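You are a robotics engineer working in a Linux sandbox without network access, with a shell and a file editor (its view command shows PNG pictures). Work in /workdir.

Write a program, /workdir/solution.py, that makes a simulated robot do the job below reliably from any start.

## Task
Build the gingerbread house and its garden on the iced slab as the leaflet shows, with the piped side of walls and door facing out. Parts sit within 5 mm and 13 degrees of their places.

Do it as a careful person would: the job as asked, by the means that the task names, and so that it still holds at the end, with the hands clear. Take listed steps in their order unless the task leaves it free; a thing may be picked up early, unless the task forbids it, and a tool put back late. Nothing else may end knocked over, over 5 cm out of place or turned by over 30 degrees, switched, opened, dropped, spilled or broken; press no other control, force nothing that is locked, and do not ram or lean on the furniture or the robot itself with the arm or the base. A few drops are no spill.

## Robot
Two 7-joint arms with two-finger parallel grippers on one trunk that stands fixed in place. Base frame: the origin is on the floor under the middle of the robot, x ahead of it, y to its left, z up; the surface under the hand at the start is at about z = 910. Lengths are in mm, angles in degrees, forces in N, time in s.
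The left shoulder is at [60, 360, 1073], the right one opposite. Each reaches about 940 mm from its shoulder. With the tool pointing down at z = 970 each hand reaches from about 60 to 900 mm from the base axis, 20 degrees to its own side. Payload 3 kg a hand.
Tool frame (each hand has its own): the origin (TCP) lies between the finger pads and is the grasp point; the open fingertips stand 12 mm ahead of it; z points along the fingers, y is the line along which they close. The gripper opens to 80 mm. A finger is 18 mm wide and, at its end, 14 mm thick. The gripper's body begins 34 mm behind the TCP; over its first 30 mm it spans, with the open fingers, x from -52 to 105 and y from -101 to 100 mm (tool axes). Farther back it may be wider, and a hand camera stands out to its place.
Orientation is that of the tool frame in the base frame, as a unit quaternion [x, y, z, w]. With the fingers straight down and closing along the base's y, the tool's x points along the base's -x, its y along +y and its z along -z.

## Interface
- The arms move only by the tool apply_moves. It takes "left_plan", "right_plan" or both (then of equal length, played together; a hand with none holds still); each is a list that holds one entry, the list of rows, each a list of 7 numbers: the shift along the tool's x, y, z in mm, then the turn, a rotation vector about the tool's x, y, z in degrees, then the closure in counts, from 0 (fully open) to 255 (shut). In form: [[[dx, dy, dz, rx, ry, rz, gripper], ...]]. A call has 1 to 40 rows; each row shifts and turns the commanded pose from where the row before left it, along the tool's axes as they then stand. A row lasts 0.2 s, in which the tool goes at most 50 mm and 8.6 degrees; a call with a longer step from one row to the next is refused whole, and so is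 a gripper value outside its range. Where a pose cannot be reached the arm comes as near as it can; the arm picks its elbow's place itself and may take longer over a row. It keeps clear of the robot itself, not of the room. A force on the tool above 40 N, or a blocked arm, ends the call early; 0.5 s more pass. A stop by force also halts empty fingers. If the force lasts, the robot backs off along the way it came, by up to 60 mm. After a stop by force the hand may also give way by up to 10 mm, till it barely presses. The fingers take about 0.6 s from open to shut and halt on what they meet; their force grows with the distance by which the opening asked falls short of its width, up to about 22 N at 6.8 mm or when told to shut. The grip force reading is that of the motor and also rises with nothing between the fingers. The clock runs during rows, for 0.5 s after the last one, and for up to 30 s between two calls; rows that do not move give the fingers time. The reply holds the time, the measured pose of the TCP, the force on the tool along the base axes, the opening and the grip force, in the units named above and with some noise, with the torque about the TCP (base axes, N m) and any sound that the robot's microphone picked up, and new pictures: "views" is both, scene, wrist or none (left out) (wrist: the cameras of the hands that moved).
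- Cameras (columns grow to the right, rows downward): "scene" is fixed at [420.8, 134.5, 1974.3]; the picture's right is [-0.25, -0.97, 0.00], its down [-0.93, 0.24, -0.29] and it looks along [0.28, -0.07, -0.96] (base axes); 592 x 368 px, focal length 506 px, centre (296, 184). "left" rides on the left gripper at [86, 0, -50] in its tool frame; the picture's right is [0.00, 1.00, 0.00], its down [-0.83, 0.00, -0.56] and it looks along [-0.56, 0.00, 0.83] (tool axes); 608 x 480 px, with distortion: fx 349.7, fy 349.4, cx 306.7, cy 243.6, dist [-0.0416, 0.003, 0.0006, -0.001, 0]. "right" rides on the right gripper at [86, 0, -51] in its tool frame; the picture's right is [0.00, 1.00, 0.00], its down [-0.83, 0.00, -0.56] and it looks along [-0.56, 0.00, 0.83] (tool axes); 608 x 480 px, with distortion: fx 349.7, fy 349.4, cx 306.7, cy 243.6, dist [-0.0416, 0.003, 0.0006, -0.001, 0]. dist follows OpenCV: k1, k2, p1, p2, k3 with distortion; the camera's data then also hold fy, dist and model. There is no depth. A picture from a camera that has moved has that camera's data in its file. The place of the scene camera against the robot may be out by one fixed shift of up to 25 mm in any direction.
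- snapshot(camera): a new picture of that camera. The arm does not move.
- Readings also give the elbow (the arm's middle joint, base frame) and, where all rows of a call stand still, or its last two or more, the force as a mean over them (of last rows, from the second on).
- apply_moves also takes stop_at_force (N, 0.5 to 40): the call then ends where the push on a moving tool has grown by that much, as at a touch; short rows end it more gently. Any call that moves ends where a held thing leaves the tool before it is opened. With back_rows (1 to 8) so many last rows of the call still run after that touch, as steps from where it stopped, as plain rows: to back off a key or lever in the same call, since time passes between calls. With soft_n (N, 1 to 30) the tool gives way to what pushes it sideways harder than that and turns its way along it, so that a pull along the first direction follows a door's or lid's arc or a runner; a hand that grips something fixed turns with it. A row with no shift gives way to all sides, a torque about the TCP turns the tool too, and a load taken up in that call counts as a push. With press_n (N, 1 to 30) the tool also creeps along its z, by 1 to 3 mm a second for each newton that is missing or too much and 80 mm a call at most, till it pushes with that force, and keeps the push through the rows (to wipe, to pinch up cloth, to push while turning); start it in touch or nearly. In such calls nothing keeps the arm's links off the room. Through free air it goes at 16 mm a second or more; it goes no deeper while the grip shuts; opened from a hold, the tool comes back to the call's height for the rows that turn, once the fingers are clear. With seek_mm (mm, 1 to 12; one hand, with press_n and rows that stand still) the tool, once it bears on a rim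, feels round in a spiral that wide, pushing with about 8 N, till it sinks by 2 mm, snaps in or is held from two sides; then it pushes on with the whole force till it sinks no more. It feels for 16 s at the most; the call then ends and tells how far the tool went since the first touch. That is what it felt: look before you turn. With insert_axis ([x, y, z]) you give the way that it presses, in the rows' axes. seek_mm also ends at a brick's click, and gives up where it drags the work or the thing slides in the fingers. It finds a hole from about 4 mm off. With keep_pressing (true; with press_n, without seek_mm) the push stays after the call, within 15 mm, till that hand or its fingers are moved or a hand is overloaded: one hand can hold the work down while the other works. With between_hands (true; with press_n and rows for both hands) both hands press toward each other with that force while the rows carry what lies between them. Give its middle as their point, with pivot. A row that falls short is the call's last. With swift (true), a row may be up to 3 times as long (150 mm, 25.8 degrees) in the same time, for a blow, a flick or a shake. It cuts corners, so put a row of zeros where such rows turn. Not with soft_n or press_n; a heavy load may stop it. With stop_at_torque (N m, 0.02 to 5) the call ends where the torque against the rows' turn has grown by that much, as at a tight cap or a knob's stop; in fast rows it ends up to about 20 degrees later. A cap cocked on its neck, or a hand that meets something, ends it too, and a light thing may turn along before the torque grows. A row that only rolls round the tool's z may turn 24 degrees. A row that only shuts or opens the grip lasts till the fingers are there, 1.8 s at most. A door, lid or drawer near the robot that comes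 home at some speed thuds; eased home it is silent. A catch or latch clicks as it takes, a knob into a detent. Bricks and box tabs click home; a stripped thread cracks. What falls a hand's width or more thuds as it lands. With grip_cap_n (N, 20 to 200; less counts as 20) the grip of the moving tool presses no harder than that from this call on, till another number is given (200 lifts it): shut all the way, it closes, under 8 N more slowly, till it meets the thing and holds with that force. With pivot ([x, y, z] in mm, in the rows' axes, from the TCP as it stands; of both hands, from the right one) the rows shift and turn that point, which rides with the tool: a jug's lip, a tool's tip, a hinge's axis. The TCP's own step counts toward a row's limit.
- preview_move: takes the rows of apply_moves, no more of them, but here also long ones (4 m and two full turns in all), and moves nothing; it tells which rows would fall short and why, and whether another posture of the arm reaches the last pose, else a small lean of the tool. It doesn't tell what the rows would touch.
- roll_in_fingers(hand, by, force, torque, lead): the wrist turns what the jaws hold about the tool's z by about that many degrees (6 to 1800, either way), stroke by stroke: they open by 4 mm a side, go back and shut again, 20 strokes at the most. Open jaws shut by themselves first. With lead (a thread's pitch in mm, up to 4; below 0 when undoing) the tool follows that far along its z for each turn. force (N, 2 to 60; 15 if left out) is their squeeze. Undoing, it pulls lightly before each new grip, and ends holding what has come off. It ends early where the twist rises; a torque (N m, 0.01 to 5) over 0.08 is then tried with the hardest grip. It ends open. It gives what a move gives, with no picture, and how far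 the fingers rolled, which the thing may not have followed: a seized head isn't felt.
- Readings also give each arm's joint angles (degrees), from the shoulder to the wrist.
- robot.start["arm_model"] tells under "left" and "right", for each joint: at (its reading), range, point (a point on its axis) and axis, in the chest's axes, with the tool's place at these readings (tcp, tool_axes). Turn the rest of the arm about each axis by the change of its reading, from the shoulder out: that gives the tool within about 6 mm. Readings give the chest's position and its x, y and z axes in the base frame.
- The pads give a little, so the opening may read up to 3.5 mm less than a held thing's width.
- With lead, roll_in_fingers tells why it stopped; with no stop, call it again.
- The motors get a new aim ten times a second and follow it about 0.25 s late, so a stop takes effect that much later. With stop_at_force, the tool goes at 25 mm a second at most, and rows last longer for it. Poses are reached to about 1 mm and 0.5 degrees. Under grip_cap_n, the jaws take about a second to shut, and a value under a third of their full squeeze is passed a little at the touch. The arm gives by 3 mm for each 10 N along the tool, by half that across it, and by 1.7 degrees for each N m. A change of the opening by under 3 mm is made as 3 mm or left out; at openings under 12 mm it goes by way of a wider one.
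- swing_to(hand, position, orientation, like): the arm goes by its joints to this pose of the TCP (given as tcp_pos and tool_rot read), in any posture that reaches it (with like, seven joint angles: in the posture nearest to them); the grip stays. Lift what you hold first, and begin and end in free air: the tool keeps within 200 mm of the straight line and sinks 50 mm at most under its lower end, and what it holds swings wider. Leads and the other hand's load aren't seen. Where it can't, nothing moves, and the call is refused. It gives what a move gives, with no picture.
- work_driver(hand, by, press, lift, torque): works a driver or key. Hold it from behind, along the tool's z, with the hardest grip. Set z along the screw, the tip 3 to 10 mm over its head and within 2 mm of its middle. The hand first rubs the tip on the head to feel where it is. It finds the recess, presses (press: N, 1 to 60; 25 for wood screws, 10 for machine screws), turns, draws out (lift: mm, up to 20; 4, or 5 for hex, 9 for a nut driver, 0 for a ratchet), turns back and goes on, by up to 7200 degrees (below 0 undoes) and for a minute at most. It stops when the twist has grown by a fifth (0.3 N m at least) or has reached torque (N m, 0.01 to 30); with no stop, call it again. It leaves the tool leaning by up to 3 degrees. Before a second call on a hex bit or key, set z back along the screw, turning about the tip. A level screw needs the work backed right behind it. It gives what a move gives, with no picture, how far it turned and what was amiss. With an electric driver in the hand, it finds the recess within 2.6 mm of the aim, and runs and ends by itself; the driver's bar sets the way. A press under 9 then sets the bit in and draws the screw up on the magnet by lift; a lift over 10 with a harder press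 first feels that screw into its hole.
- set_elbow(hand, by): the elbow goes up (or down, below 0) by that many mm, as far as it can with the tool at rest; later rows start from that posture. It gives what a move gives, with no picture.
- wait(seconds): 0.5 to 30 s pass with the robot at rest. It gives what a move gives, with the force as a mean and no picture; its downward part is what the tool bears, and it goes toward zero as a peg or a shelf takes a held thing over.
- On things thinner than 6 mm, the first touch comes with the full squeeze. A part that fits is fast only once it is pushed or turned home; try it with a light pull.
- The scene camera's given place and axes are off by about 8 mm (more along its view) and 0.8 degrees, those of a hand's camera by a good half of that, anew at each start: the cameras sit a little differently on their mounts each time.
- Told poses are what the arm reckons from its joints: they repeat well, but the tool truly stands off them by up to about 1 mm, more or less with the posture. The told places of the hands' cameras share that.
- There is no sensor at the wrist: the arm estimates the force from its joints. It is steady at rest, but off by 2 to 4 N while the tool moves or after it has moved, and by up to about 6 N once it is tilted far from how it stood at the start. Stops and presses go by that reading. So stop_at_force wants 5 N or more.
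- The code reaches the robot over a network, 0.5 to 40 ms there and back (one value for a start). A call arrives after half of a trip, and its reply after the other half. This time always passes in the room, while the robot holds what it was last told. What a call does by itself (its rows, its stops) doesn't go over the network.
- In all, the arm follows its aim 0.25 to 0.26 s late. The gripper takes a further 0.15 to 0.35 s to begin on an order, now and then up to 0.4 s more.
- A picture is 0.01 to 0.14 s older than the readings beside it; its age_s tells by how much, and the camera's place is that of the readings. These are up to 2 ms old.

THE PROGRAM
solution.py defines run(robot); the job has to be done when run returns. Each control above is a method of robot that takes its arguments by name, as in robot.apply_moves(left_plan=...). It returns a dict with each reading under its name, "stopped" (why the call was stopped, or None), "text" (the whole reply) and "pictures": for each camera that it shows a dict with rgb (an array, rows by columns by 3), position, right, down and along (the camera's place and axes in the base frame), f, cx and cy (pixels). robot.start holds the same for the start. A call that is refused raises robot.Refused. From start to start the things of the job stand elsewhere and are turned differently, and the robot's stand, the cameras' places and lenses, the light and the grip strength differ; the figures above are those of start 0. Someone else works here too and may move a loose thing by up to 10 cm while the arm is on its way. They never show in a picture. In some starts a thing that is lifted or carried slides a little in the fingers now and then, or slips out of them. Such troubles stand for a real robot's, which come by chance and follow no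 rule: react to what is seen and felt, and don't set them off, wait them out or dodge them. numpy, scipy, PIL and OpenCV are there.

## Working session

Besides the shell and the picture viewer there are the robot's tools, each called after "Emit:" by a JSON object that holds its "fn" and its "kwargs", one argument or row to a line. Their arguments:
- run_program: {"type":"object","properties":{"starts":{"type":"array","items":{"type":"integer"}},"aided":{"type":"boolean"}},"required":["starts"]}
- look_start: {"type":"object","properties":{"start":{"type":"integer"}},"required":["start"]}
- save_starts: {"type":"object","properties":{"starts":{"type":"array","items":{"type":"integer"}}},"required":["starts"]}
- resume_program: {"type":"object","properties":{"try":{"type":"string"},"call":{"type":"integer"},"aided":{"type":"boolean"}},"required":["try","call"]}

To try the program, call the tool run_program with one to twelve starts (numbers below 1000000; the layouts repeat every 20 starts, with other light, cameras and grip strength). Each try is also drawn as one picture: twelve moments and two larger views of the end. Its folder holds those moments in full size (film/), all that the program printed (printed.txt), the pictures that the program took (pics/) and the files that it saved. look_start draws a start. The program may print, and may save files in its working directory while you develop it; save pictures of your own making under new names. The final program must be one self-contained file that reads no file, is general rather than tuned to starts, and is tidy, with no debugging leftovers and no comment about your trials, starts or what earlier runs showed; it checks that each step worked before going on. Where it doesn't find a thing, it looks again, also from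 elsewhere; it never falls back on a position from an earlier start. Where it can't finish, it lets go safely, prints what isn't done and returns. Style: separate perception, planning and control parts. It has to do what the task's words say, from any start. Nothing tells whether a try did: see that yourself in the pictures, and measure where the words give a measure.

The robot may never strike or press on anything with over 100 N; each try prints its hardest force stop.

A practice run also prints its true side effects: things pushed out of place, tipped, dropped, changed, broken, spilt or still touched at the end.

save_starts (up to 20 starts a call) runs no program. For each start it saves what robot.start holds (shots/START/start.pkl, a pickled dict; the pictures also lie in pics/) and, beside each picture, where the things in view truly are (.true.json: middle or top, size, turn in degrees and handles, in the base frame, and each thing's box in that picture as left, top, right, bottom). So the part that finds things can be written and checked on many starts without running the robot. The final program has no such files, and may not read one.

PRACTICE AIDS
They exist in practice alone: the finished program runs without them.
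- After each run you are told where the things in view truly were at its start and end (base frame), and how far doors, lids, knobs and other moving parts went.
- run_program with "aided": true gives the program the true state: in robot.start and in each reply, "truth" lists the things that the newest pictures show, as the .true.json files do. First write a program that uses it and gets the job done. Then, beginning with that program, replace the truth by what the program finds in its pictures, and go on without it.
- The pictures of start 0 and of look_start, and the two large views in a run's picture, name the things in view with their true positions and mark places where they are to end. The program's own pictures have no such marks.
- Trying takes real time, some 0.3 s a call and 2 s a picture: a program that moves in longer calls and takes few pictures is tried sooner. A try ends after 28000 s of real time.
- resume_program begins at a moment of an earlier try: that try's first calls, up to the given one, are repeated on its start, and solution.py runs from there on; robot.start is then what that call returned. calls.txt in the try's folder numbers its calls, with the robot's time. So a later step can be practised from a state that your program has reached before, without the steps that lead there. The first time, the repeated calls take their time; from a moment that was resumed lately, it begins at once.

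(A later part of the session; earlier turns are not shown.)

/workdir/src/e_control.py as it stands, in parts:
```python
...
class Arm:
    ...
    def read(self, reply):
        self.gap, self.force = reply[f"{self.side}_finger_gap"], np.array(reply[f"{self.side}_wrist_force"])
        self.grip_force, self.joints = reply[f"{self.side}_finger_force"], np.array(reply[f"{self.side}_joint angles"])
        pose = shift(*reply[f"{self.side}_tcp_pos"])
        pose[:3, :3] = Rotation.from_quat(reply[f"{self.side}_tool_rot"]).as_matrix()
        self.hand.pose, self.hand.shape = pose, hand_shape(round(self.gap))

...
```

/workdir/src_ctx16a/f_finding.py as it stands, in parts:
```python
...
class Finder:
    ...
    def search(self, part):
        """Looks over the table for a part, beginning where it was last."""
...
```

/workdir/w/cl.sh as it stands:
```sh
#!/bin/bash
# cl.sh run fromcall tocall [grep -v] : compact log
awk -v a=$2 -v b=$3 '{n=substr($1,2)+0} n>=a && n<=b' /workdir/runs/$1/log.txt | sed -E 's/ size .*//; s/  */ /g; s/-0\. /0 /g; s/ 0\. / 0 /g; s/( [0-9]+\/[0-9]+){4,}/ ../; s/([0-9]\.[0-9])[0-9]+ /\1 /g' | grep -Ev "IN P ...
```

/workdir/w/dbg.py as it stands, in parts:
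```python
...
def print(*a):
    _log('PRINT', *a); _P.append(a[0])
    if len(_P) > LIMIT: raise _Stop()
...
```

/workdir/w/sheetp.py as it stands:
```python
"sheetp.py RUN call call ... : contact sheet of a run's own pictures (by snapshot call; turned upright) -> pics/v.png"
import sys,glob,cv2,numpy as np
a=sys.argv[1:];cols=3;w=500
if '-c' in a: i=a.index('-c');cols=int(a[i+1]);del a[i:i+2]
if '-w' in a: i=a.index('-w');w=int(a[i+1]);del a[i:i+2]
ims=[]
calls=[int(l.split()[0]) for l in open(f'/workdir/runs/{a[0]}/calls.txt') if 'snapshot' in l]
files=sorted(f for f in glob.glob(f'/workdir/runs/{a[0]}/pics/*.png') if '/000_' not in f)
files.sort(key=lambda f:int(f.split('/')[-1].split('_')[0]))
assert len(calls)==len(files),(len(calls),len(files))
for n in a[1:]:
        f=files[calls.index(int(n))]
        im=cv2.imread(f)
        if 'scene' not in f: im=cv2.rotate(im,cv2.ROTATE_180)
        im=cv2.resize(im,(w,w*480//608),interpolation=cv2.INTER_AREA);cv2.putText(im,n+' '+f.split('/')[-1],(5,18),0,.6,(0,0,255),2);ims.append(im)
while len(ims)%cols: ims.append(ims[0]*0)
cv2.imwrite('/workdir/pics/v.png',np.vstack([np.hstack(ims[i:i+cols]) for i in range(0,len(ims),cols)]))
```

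```bash
cd /workdir; W=200 w/cl.sh 048_start178 226 560 | head -90
```

```text
[227 117s] measured [ 0.2 0.3 -0.6 -0.2 -0.1 -0.34] in hand [-0.3 -0.5 -0.2 0.0 -0.7 -0.01] belief-truth [ 0.3 0.7 -0.16]
[236 117s] ===== set in the star gable
[240 119s] recognise [75, 76] star gable 0.9 .. [760.2 442.8 968.29] x [ 1. -0.0 0 ] z [ 0 0 1.] belief-truth [ 0.2 -0.1 0.29]
[240 121s] plan star gable | left g0.0 c0.0 gap25 at[ 0 0. 72.] z[0 0 -1.] | left g0.0 c0.0 gap25 at[ 0 0. 72.] z[ 0 0. -1.]
[246 121s] feel left short 0.5 [ 2.9 -0.5 0.4]
[260 123s] measured [ 0.6 -0.8 32.0 -0.5 0.0 -0.1 ] in hand [ 0.2 -0.1 0.0 -0.3 -0.4 0.19] belief-truth [ 0.2 -0.1 0.52]
[267 124s] measured [ 0.1 0.2 10.8 0.0 0.1 -0.14] in hand [-0.0 0.0 0.0 -0.3 -0.3 0.23] belief-truth [-0.1 0.4 0.39]
[270 124s] feel left short 1.5 [3.1 0.1 2.5]
[272 124s] measured [-0.1 0.1 0.1 0.0 0.0 0.46] in hand [-0.3 0 0.3 -0.3 -0.1 0.12] belief-truth [0.4 0.3 0.65]
[281 125s] ===== set in the left side wall
[285 126s] recognise [87, 88] left side wall 0.9 .. [715.5 446.5 949.46] x [ 1. -0.0 -0.01] z [0.0 0 1. ] belief-truth [ 0.5 0.5 -0.54]
[285 128s] plan left side wall | left g0.0 c0.0 gap25 at[ 0 0. 43.] z[-0.0 0 -1. ] | left g0.0 c0.0 gap25 at[ 0 0. 43.] z[ 0 0. -1.]
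[291 128s] feel left short 0.8 [ 3.5 -1.3 0.5]
[303 129s] measured [-1.2 0.3 90.2 -0.2 0.4 0.01] in hand [-0.4 -0.1 -0.4 0.0 -0.3 -0.05] belief-truth [-0.5 -0.1 0.23]
[310 129s] measured [-0.1 0.4 70.2 -0.0 -0.0 -0.04] in hand [-0.3 -0.1 -0.4 0.1 -0.1 -0.02] belief-truth [ 0.3 -0.1 0.21]
[312 129s] feel left short 0.5 [ 2.7 -0.6 0.1]
[319 131s] measured [ -0.3 -11.7 8.5 -9.8 -0.2 0.07] in hand [-4.4 -0.3 2.5 -0.0 -9.9 -0.14] belief-truth [-7.0 0.0 -2.82]
[326 131s] measured [ 0.4 0.7 11.8 0.8 0.1 -0.18] in hand [-4.3 -0.0 2.2 0.0 -9.5 0.02] belief-truth [-5.7 0.3 -3.19]
[332 131s] TEXT ["stopped in row 4 (left hand): the force on the tool changed by as much as was asked; the commanded pose now lies on the row's line, as far along as the tool got"]
[332 131s] feel left short 8.3 [-0.1 0.6 1.5]
[334 132s] measured [ 0.2 -0.8 7.2 0.3 0.0 -0.19] in hand [-4.3 -0.4 2.1 -0.1 -9.1 0.24] belief-truth [-6.2 0.5 -3.74]
[335 132s] PRINT Setback (lowering the left side wall): it stopped 7 mm and 0 degrees from its place.
[342 133s] measured [-0.3 10.4 93.8 8.5 0.2 0.25] in hand [-0.3 -0.0 -0.5 0.1 -0.5 -0.16] belief-truth [ 0.3 -0.0 0.52]
[346 133s] measured [ 0.1 0.0 69.4 -0.0 -0.0 0.34] in hand [-0.2 -0.0 -0.7 0.1 -0.4 -0.02] belief-truth [0.0 0.6 0.4 ]
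[349 133s] feel left short 0.8 [ 2.5 -0.6 -0.6]
[356 134s] measured [ 0.5 -0.0 10.0 -0.2 -0.3 0.19] in hand [-0.2 -0.0 -0.1 -0.1 -0.8 0.01] belief-truth [-0.0 0.3 0.06]
[363 134s] measured [ 0.5 -0.3 10.8 -0.6 0.2 0.16] in hand [-0.3 -0.1 0.0 -0.1 -1.1 0.05] belief-truth [-0.1 0.0 -0.16]
[369 134s] feel left short 1.0 [ 2.8 -0.5 1.9]
[371 135s] measured [ 0.2 -0.3 -0.1 -0.0 -0.2 -0.36] in hand [-0.3 -0.1 0.1 -0.0 -1.4 0.34] belief-truth [-0.4 0.6 -0.12]
[380 135s] ===== set in the right side wall
[384 136s] recognise [114, 115] right side wall 0.9 .. [670.6 450.2 949.23] x [ 1. -0.0 0 ] z [0. 0 1.] belief-truth [-0.3 0.2 -0.77]
[384 138s] plan right side wall | left g0.0 c0.0 gap25 at[ 0 0. 43.] z[0 0 -1.] | left g0.0 c0.0 gap25 at[ 0 0. 43.] z[ 0 0. -1.]
[390 139s] feel left short 0.5 [ 3.3 -0.6 0.5]
[402 140s] measured [ 0.1 0.5 90.8 -0.1 0.1 -0.08] in hand [-0.4 0.3 -0.7 -0.0 -0.3 -0.33] belief-truth [ 0.5 0.0 -0.17]
[409 141s] measured [-0.4 -0.4 69.9 -0.3 0.1 -0.24] in hand [-0.3 0.1 -0.7 -0.0 -0.5 -0.17] belief-truth [ 0.4 0.4 -0.06]
[415 141s] feel left short 1.0 [ 2.9 -1. -0.2]
[422 141s] measured [ 0.6 0.3 11.7 -0.4 0 -0.28] in hand [-0.2 0.0 -0.8 -0.2 -0.6 -0.12] belief-truth [ 0.7 0.3 -0.29]
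[428 141s] feel left short 1.5 [2.1 1.2 2.6]
[430 142s] measured [-0.6 -0.3 0.4 -0.2 0.4 -0.02] in hand [-0.0 0.2 -0.8 -0.0 -0.7 -0.14] belief-truth [0.3 0.3 0.45]
[439 142s] ===== set in the chimney
[443 143s] recognise [128, 129] chimney 0.8 239/300 231/354 [ 642.1 -293.1 976.81] x [ 1. -0.0 0 ] z [0. 0 1.] belief-truth [ 1.1 0.8 -0.19]
[443 144s] plan chimney | right g0.2 c0.0 gap40 at[ 0 0. 92.] z[-0.2 0 -0.96] | right g0.2 c0.0 gap40 at[ 0 0. 92.] z[ 0.2 0 -0.97]
[449 144s] feel right short 1.0 [ 1.3 -2.3 1.3]
[462 146s] measured [-2.7 -0.2 32.1 -0.4 -0.3 -0.57] in hand [ 1.9 -0.2 0.2 -0.0 -0.0 0.02] belief-truth [0.1 0.7 0.65]
[469 147s] measured [ 0.3 -0.9 10.2 -0.0 0.2 0.16] in hand [ 1.7 -0.6 0.0 0.0 0.0 -0.05] belief-truth [0.7 0.6 0.79]
[475 147s] feel right short 1.8 [ 1.5 -1.4 4.2]
[477 148s] measured [ 0.5 0.8 0.7 0.4 -0.2 0.23] in hand [ 1.8 -0.4 0.0 0 -0.0 -0.19] belief-truth [0.6 0.2 1.2 ]
[486 148s] ===== set in the door
[490 149s] recognise [140, 141] door 0.8 .. [645.4 316.8 946.44] x [ 1. -0.0 0.01] z [-0.0 -0.0 1. ] belief-truth [ 0.4 -0.1 -0.56]
[490 152s] plan door | left g3.0 c0.8 gap50 at[-7.5 0 27. ] z[ 0.2 -0.0 -0.96] | left g3.0 c1.1 gap50 at[-7.5 0 27. ] z[ 0.2 0 -0.97]
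[496 152s] feel left short 0.7 [2.8 0 1.7]
[508 154s] measured [-46.2 -0.1 44.5 -0.2 0.8 -0.23] in hand [-0.5 -0.1 -0.2 -0.1 -1.0 -0.1 ] belief-truth [ 0.2 -0.2 -0.45]
[511 163s] measured [-44.6 0.0 24.4 0.4 0.0 0.35] in hand [-0.5 -0.0 -0.1 0.0 -0.9 -0.2 ] belief-truth [ 0.4 0.4 -0.59]
[517 163s] feel left short 1.0 [ 2. -0.1 1.2]
[524 164s] measured [-0.5 -0.3 10.4 0.0 0.1 -0.33] in hand [-0.6 0 -0.2 -0.0 -1.0 0.09] belief-truth [ 0.6 -0.1 -0.51]
[530 164s] feel left short 1.0 [3. 0.2 3.7]
[532 164s] measured [ 0.1 0.4 -0.2 -0.1 -0.1 0.08] in hand [-0.6 0 -0.2 0 -1.0 0 ] belief-truth [ 0.2 -0.1 -0.27]
[541 165s] IN PLACE door False [0. 0.] [0. 0 0.] belief-truth [ 5.2 -0.6 0 ]
[541 165s] PRINT Setback (set in the door): it is not seen in its place after it was let go.
[541 165s] ===== set in the door
[545 166s] recognise [154, 155] door 0.8 .. [681.2 90.5 945.05] x [ 0.9 -0.0 0.25] z [-0.2 0.0 0.97] belief-truth [ 0.2 -0.4 0.05]
[558 170s] IN PLACE plain gable False [17.1 22.76] [17.0 -0.7 -2.07] belief-truth [-1.3 0.9 0.43]
[558 172s] IN PLACE star gable False [0. 0.] [0. 0 0.] belief-truth [11.7 0.3 1.5 ]
```

```bash
cd /workdir; for d in 038_start165 047_start173 048_start183; do echo == $d; grep -h TEXT runs/$d/log.txt | sed -E 's/^\[[^]]*\] *//; s/[0-9]+(\.[0-9]+)?/N/g' | sort | uniq -c | sort -rn | head -6 | cut -c1-250; done; for d in 047_start173 048_start183 048_start178 048_start187; do echo == $d; grep "IN PLACE" runs/$d/log.txt | sed -E 's/ size .*//; s/  */ /g' | head -22 | cut -c1-130; done
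```

```text
== 038_start165
      1 TEXT ['left hand out of reach, approached as far as the arm can: row N (row N: the arm would meet the other arm; short by N mm and N degrees)']
== 047_start173
      4 TEXT ["stopped in row N (left hand): the force on the tool changed by as much as was asked; the commanded pose now lies on the row's line, as far along as the tool got"]
== 048_start183
      3 TEXT ["stopped in row N (left hand): the force on the tool changed by as much as was asked; the commanded pose now lies on the row's line, as far along as the tool got"]
== 047_start173
[173 79s] IN PLACE plain gable True [1.11 0.18] [-0.58 -0.32 -0.89] belief-truth [-0.05 0.51 -0.39]
[217 86s] IN PLACE star gable True [0.38 0.2 ] [ 0.17 -0.04 -0.34] belief-truth [-0.29 0.35 0.16]
[270 92s] IN PLACE left side wall True [0.73 3.06] [-0.26 0.05 0.68] belief-truth [0.03 0.35 0.68]
[326 98s] IN PLACE right side wall True [0.51 0.11] [-0.21 -0.3 -0.35] belief-truth [ 0.25 0.54 -0.35]
[367 103s] IN PLACE chimney True [0.63 0.22] [ 0.19 -0.31 0.51] belief-truth [0.3 1.02 1.01]
[421 110s] IN PLACE door True [0.5 0.89] [ 0.08 -0.23 -0.44] belief-truth [ 0.02 -0.23 -0.44]
[465 118s] IN PLACE right roof panel True [0.43 0.78] [-0.04 -0.38 -0.2 ] belief-truth [ 0.02 -0.32 -0.1 ]
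[513 126s] IN PLACE left roof panel True [0.93 0.36] [-0.48 0.53 0.59] belief-truth [-0.06 0.64 0.7 ]
[596 138s] IN PLACE wafer roll True [0.97 0.13] [-0.67 -0.7 -0.09] belief-truth [0.09 0.17 0.71]
[641 144s] IN PLACE green tree True [0.67 0.53] [-0.19 0.18 -0.62] belief-truth [-0.04 0.58 -0.12]
[696 151s] IN PLACE white tree True [1.12 1.14] [-0.06 0.33 -1.07] belief-truth [-0.01 0.69 -1.07]
[743 159s] IN PLACE red gumdrop True [1.14 2.65] [ 0.82 -0.73 0.3 ] 
[788 167s] IN PLACE green gumdrop True [1.13 1.81] [-0.47 -0.99 0.25] 
[836 183s] IN PLACE yellow gumdrop True [0.86 2.11] [ 0.29 0.2 -0.79] 
[856 187s] IN PLACE plain gable True [1.49 0.3 ] [-1.27 -0.77 0.04] belief-truth [-0.11 0.13 0.54]
[856 189s] IN PLACE star gable True [0.72 0.13] [-0.25 -0.66 -0.1 ] belief-truth [-0.07 0.24 0.4 ]
[856 190s] IN PLACE left side wall True [0.49 1.22] [-0.37 -0.21 -0.25] belief-truth [ 0.25 0.19 -0.25]
[856 191s] IN PLACE right side wall True [1.19 0.86] [-0.7 -0.93 0.26] belief-truth [ 0.01 -0.52 0.26]
[856 193s] IN PLACE chimney True [0.78 0.28] [-0.19 -0.45 0.61] belief-truth [-0.02 0.07 1.11]
[856 194s] IN PLACE door True [0.82 0.39] [ 0.32 -0.75 -0.05] belief-truth [-0.01 0.03 -0.05]
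[856 196s] IN PLACE right roof panel True [1.55 0.66] [-0.39 -1.4 0.56] belief-truth [ 0.2 -0.43 0.66]
[856 198s] IN PLACE left roof panel True [0.74 0.83] [-0.58 0.15 0.43] belief-truth [0.13 1.04 0.54]
== 048_start183
[113 73s] IN PLACE plain gable True [0.82 0.11] [-0.07 -0.67 -0.46] belief-truth [0.21 0.19 0.04]
[151 80s] IN PLACE star gable True [1.1 0.36] [-0.3 0.94 -0.48] belief-truth [ 0.57 -0.21 0.02]
[206 87s] IN PLACE left side wall True [1.39 2.55] [ 0.04 -0.12 -1.38] belief-truth [ 0.09 -0.6 -1.38]
[261 94s] IN PLACE right side wall True [0.65 0.49] [-0.13 -0.64 -0.04] belief-truth [ 0.06 0.3 -0.04]
[307 100s] IN PLACE chimney True [0.55 0.23] [-0.32 0.26 0.37] belief-truth [-0. -0.13 0.87]
[358 107s] IN PLACE door True [0.84 1.15] [-0.49 -0.38 -0.58] belief-truth [-0.38 0.06 -0.58]
[401 115s] IN PLACE right roof panel True [1.11 1.07] [ 0.58 -0.92 -0.2 ] belief-truth [ 0.25 -0.61 -0.09]
[447 123s] IN PLACE left roof panel True [0.73 0.42] [-0.55 -0.38 -0.31] belief-truth [-0.04 -0.13 -0.2 ]
[538 137s] IN PLACE wafer roll True [1.16 0.22] [-0.1 -0.85 -0.78] belief-truth [ 0.5 -0.01 0.02]
[576 144s] IN PLACE green tree False [0. 0.] [0. 0. 0.] belief-truth [-9.29 0.49 1.5 ]
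[606 158s] IN PLACE plain gable True [1. 0.28] [-0.62 -0.78 -0.06] belief-truth [-0.39 -0.04 0.44]
[606 159s] IN PLACE star gable True [0.65 0.22] [-0.12 -0.63 0.07] belief-truth [0.35 0.29 0.57]
[606 161s] IN PLACE left side wall True [1.18 1.19] [-0.48 0.68 0.83] belief-truth [-0.61 0.36 0.83]
[606 162s] IN PLACE right side wall True [1.45 0.7 ] [-0.57 -1.11 0.74] belief-truth [-0.67 -0.15 0.74]
[606 164s] IN PLACE chimney True [0.84 0.35] [-0.46 0.3 0.63] belief-truth [-0.46 -0.38 1.13]
[606 165s] IN PLACE door True [0.93 1.87] [-0.16 -0.91 0.04] belief-truth [-0.19 -0.14 0.04]
[606 167s] IN PLACE right roof panel True [1.52 0.54] [ 0.52 -1.37 0.39] belief-truth [-0.12 -1.01 0.5 ]
[606 170s] IN PLACE left roof panel True [0.64 0.65] [-0.59 0.06 0.22] belief-truth [-0.26 0.3 0.33]
[606 171s] IN PLACE wafer roll True [0.91 0.2 ] [-0.13 -0.89 -0.17] belief-truth [ 0.19 -0.09 0.63]
[653 178s] IN PLACE green tree False [0. 0.] [0. 0. 0.] belief-truth [-9.2 1.16 1.5 ]
[681 191s] IN PLACE plain gable True [0.93 0.19] [-0.55 -0.75 -0.09] belief-truth [-0.38 -0.11 0.41]
[681 193s] IN PLACE star gable True [0.63 0.22] [-0.04 -0.63 -0.05] belief-truth [0.37 0.21 0.45]
== 048_start178
[184 89s] IN PLACE plain gable False [0. 0.] [0. 0. 0.] belief-truth [-13.56 0.28 2.5 ]
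[236 117s] IN PLACE plain gable True [0.87 0.39] [-0.45 -0.62 -0.42] belief-truth [0.11 0.58 0.08]
[281 125s] IN PLACE star gable True [0.62 0.61] [-0.01 0.48 -0.38] belief-truth [0.54 0.6 0.12]
[380 135s] IN PLACE left side wall True [2.29 1.66] [-0.05 0.05 2.29] belief-truth [-0.08 0.87 2.29]
[439 142s] IN PLACE right side wall True [0.77 0.22] [ 0.43 -0.61 -0.18] belief-truth [ 0.73 0.21 -0.18]
[486 148s] IN PLACE chimney True [1.08 0.28] [-0.72 -0.61 0.53] belief-truth [0.5 0.55 1.03]
[541 165s] IN PLACE door False [0. 0.] [0. 0. 0.] belief-truth [ 5.23 -0.67 -0. ]
[558 170s] IN PLACE plain gable False [17.19 22.76] [17.05 -0.7 -2.07] belief-truth [-1.35 0.95 0.43]
[558 172s] IN PLACE star gable False [0. 0.] [0. 0. 0.] belief-truth [11.74 0.37 1.5 ]
[558 173s] IN PLACE left side wall True [0.24 0.79] [ 0.13 0.13 -0.15] belief-truth [ 0.18 1.18 -0.15]
[558 175s] IN PLACE right side wall True [0.98 0.44] [ 0.1 -0.96 -0.11] belief-truth [ 0.48 0.11 -0.11]
[558 176s] IN PLACE chimney True [1.13 0.11] [-0.66 -0.68 0.61] belief-truth [0.42 0.33 1.11]
[643 287s] IN PLACE star gable False [0. 0.] [0. 0. 0.] belief-truth [17.61 0.22 1.5 ]
[643 288s] IN PLACE left side wall True [0.13 0.75] [0.08 0.1 0.01] belief-truth [0.04 1. 0.01]
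[643 290s] IN PLACE right side wall True [0.85 0.33] [ 0.14 -0.84 -0.08] belief-truth [ 0.41 0.07 -0.08]
[643 291s] IN PLACE chimney True [1.16 0.1 ] [-0.69 -0.64 0.68] belief-truth [0.29 0.21 1.18]
[693 364s] IN PLACE star gable False [0. 0.] [0. 0. 0.] belief-truth [17.66 0.19 1.5 ]
[693 365s] IN PLACE left side wall True [0.17 0.77] [ 0.09 0.14 -0.06] belief-truth [ 0.08 1. -0.06]
[693 366s] IN PLACE right side wall True [0.99 0.66] [ 0.05 -0.99 -0.06] belief-truth [ 0.36 -0.09 -0.06]
[693 368s] IN PLACE chimney True [1.14 0.09] [-0.68 -0.64 0.65] belief-truth [0.34 0.19 1.15]
[741 420s] IN PLACE star gable False [0. 0.] [0. 0. 0.] belief-truth [17.69 0.31 1.5 ]
[741 421s] IN PLACE left side wall True [0.23 0.73] [ 0.14 0.12 -0.14] belief-truth [ 0.16 1.09 -0.14]
== 048_start187
[113 77s] IN PLACE plain gable True [1.12 0.27] [ 0.33 0.17 -1.06] belief-truth [ 0.25 1.23 -0.56]
[155 84s] IN PLACE star gable True [1.08 0.39] [ 0.98 0.42 -0.21] belief-truth [0.14 0.16 0.29]
[286 130s] IN PLACE plain gable False [0. 0.] [0. 0. 0.] belief-truth [-43.71 1.89 38.5 ]
[286 132s] IN PLACE star gable True [0.81 0.48] [ 0.71 0.35 -0.17] belief-truth [0.03 0.11 0.33]
[353 171s] IN PLACE star gable True [0.8 0.45] [ 0.7 0.35 -0.16] belief-truth [0.01 0.05 0.34]
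[412 209s] IN PLACE star gable True [0.82 0.43] [ 0.7 0.36 -0.24] belief-truth [-0.1 -0.01 0.26]
[472 269s] IN PLACE star gable False [0. 0.] [0. 0. 0.] belief-truth [-13.87 -0.38 2.5 ]
[498 294s] IN PLACE star gable False [0. 0.] [0. 0. 0.] belief-truth [-13.87 -0.27 2.5 ]
[597 328s] IN PLACE star gable False [0. 0.] [0. 0. 0.] belief-truth [-13.82 -0.21 2.5 ]
[625 352s] IN PLACE star gable False [0. 0.] [0. 0. 0.] belief-truth [-13.85 -0.23 2.5 ]
[651 375s] IN PLACE star gable False [0. 0.] [0. 0. 0.] belief-truth [-13.75 -0.29 2.5 ]
[679 398s] IN PLACE star gable False [0. 0.] [0. 0. 0.] belief-truth [-13.75 -0.36 2.5 ]
[707 420s] IN PLACE star gable False [0. 0.] [0. 0. 0.] belief-truth [-13.89 -0.28 2.5 ]
[760 442s] IN PLACE chimney True [1.11 0.22] [-0.61 0.7 0.61] belief-truth [-0.09 -0.25 1.11]
[818 451s] IN PLACE door True [0.3 1.31] [-0.08 0.23 0.18] belief-truth [ 0.93 -0.5 0.18]
[857 459s] IN PLACE right roof panel False [0. 0.] [0. 0. 0.] belief-truth [-8.44 0.14 21.11]
```

View /workdir/runs/048_start178/film.png

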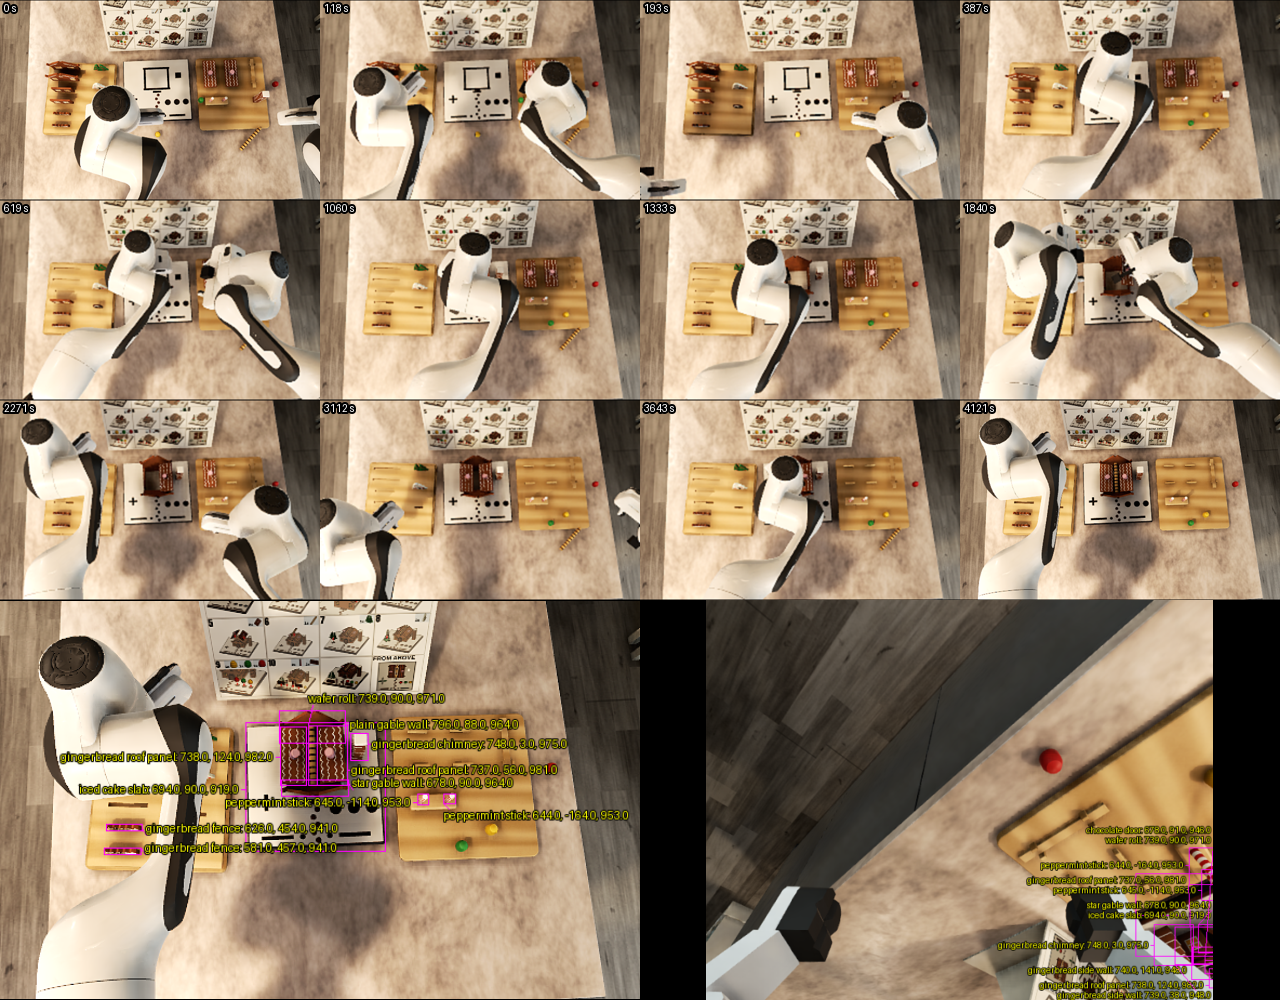

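```bash
cd /workdir; grep snapshot runs/048_start187/calls.txt | awk '$1>150 && $1<260{printf $1" "}'; python w/sheetp.py 048_start187 173 176 177 183 184 196 197 203 204 -c 3 -w 600 2>&1 | tail -1
```

```text
153 155 157 159 161 173 176 177 183 184 196 197 203 204 211 212 216 219 220 226 227 239 240 246 247 253 254 
```

View /workdir/pics/v.png

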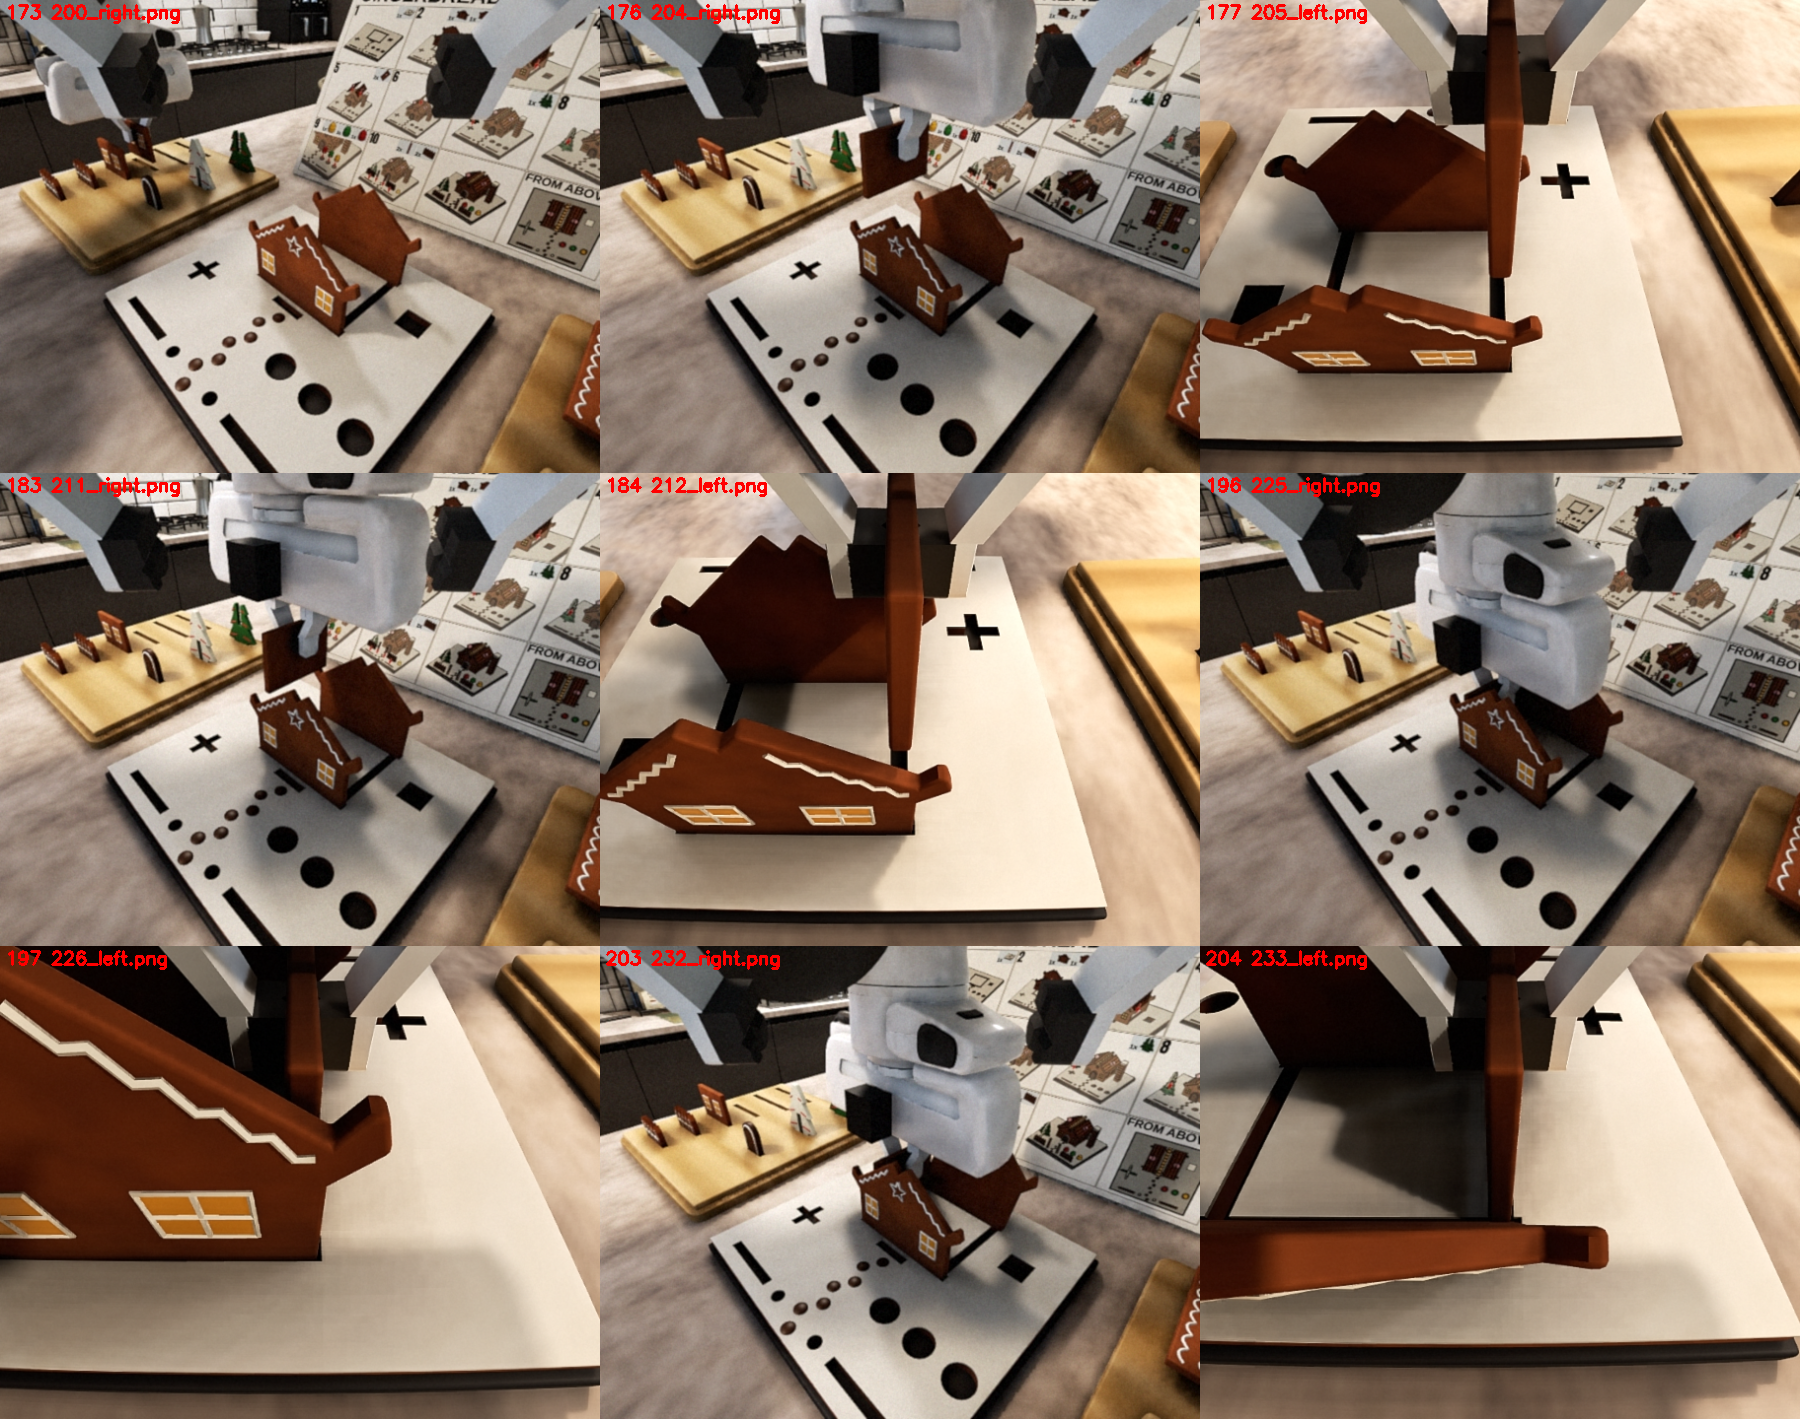

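```bash
cd /workdir; cat > w/t61.py <<'EOF'
import glob,re,numpy as np,os,sys
name=sys.argv[1]
for d in sorted(glob.glob('/workdir/runs/0[3-4]*')):
    if not os.path.exists(d+'/log.txt'): continue
    L=open(d+'/log.txt').read().splitlines()
    step='';out=[];first=None;n=0
    for l in L:
        if '=====' in l: step=l.split('===== ')[1]
        if step!='set in the '+name: continue
        m=re.search(r'fit \[\d+, \d+\] '+name+r' (\S+) d.*slab',l)
        if m:
            n+=1
            if first is None: first=m[1]
        if 'measured' in l:
            v=re.search(r'in hand \[([^\]]*)\]',l)[1].split()
            out.append(f'{first}{"*" if n>1 else ""}'+(f'({float(v[0]):.0f},{float(v[2]):.0f},{float(v[4]):.0f})' if max(abs(float(v[i])) for i in (0,2,4))>3 else ''));first=None;n=0
    if out: print(d[-12:],*out[:7])
EOF
python w/t61.py "left side wall"
```

```text
035_start130 76/93+49/56 76/81+45/58 8/10+23/31 10/11+30/32 8/10+26/30 0/0+6/10
035_start132 83/90+59/61 75/80+62/65 17/17+27/31 0/0+15/19
035_start137 83/89+63/65 80/83+65/69 13/18+28/31 0/1+13/18
035_start138 86/86+51/54 58/71+57/59 6/15+22/29* 4/4+11/16
035_start145 79/89+64/66 76/81+63/65 18/18+21/24 0/0+15/18
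036_start150 81/87+60/61 75/80+64/66 18/18+23/30 1/1+14/17
036_start151 74/87+62/62 64/71+64/65 16/16+26/30 5/5+15/17
036_start152 89/90+68/71 79/80+69/74 15/17+22/33 0/0+16/19
036_start153 85/98+44/45 67/76+36/38 8/8+12/15 7/7+7/10
037_start154 35/87+24/46*(-0,19,1) 87/88+39/42(-0,20,1) 14/14+18/18(-0,19,1) 0/0+10/10(-0,19,1)
037_start156 93/98+65/66 66/72+68/72 8/8+24/30 3/7+17/19
037_start162 78/86+48/51 78/82+51/54 17/17+20/25 0/0+6/9
037_start171 82/86+64/65 64/70+67/68 15/16+28/32 16/16+29/32 6/6+15/18
038_start159 75/89+65/66 70/82+72/74 17/17+27/31 0/0+15/19
038_start160 85/88+57/65 80/82+60/69 17/17+14/28 0/0+9/19
038_start165 83/89+39/39 77/80+39/39 17/17+23/26 0/0+13/15
038_start168 84/88+50/52 76/81+53/56 18/18+24/26 0/0+8/11
040_start209 84/90+39/42 78/82+34/36 15/16+14/17 0/0+12/12
047_start161 83/88+50/51 75/81+47/49 15/18+17/17 0/0+15/15
047_start170 75/87+55/56 72/80+60/60 17/17+23/27 0/0+13/17
047_start172 68/88+68/69 77/80+67/71 10/16+25/32 0/0+15/20
047_start173 79/97+66/69 74/87+71/73 8/8+28/32 5/8+17/21
047_start174 88/90+65/68 81/81+69/71 16/16+22/31 0/0+16/21
047_start191 89/92+52/53(-1,14,-0) 82/85+51/53(-1,14,-0) 12/13+18/25(-1,14,-0) 1/2+13/15(-1,14,-0)
048_start175 87/89+65/66 80/83+67/69 17/17+26/30 0/0+12/17
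048_start176 89/95+35/35 79/83+36/36 34/40+33/33 40/42+34/34 30/33+40/43
048_start177 86/89+48/49 79/82+53/57 19/19+25/26 0/0+11/12
048_start178 93/98+64/66 72/80+63/68 7/8+16/31*(-4,3,-10) 5/7+31/35(-4,2,-10) 6/7+22/30(-4,2,-9) 91/100+69/71 74/76+64/68
048_start179 80/85+59/60 68/69+61/63 11/15+20/30 3/4+12/18
048_start182 83/89+37/44 76/82+45/48 15/17+15/15 0/0+10/11
048_start183 93/97+49/49 70/81+51/52 9/9+17/24 9/9+9/9
048_start184 77/87+70/71 67/72+73/76 14/15+27/32 4/4+15/20Traceback (most recent call last):
  File "/workdir/w/t61.py", line 15, in <module>
    v=re.search(r'in hand \[([^\]]*)\]',l)[1].split()
      ~~~~~~~~~~~~~~~~~~~~~~~~~~~~~~~~~~~~^^^
TypeError: 'NoneType' object is not subscriptable
```

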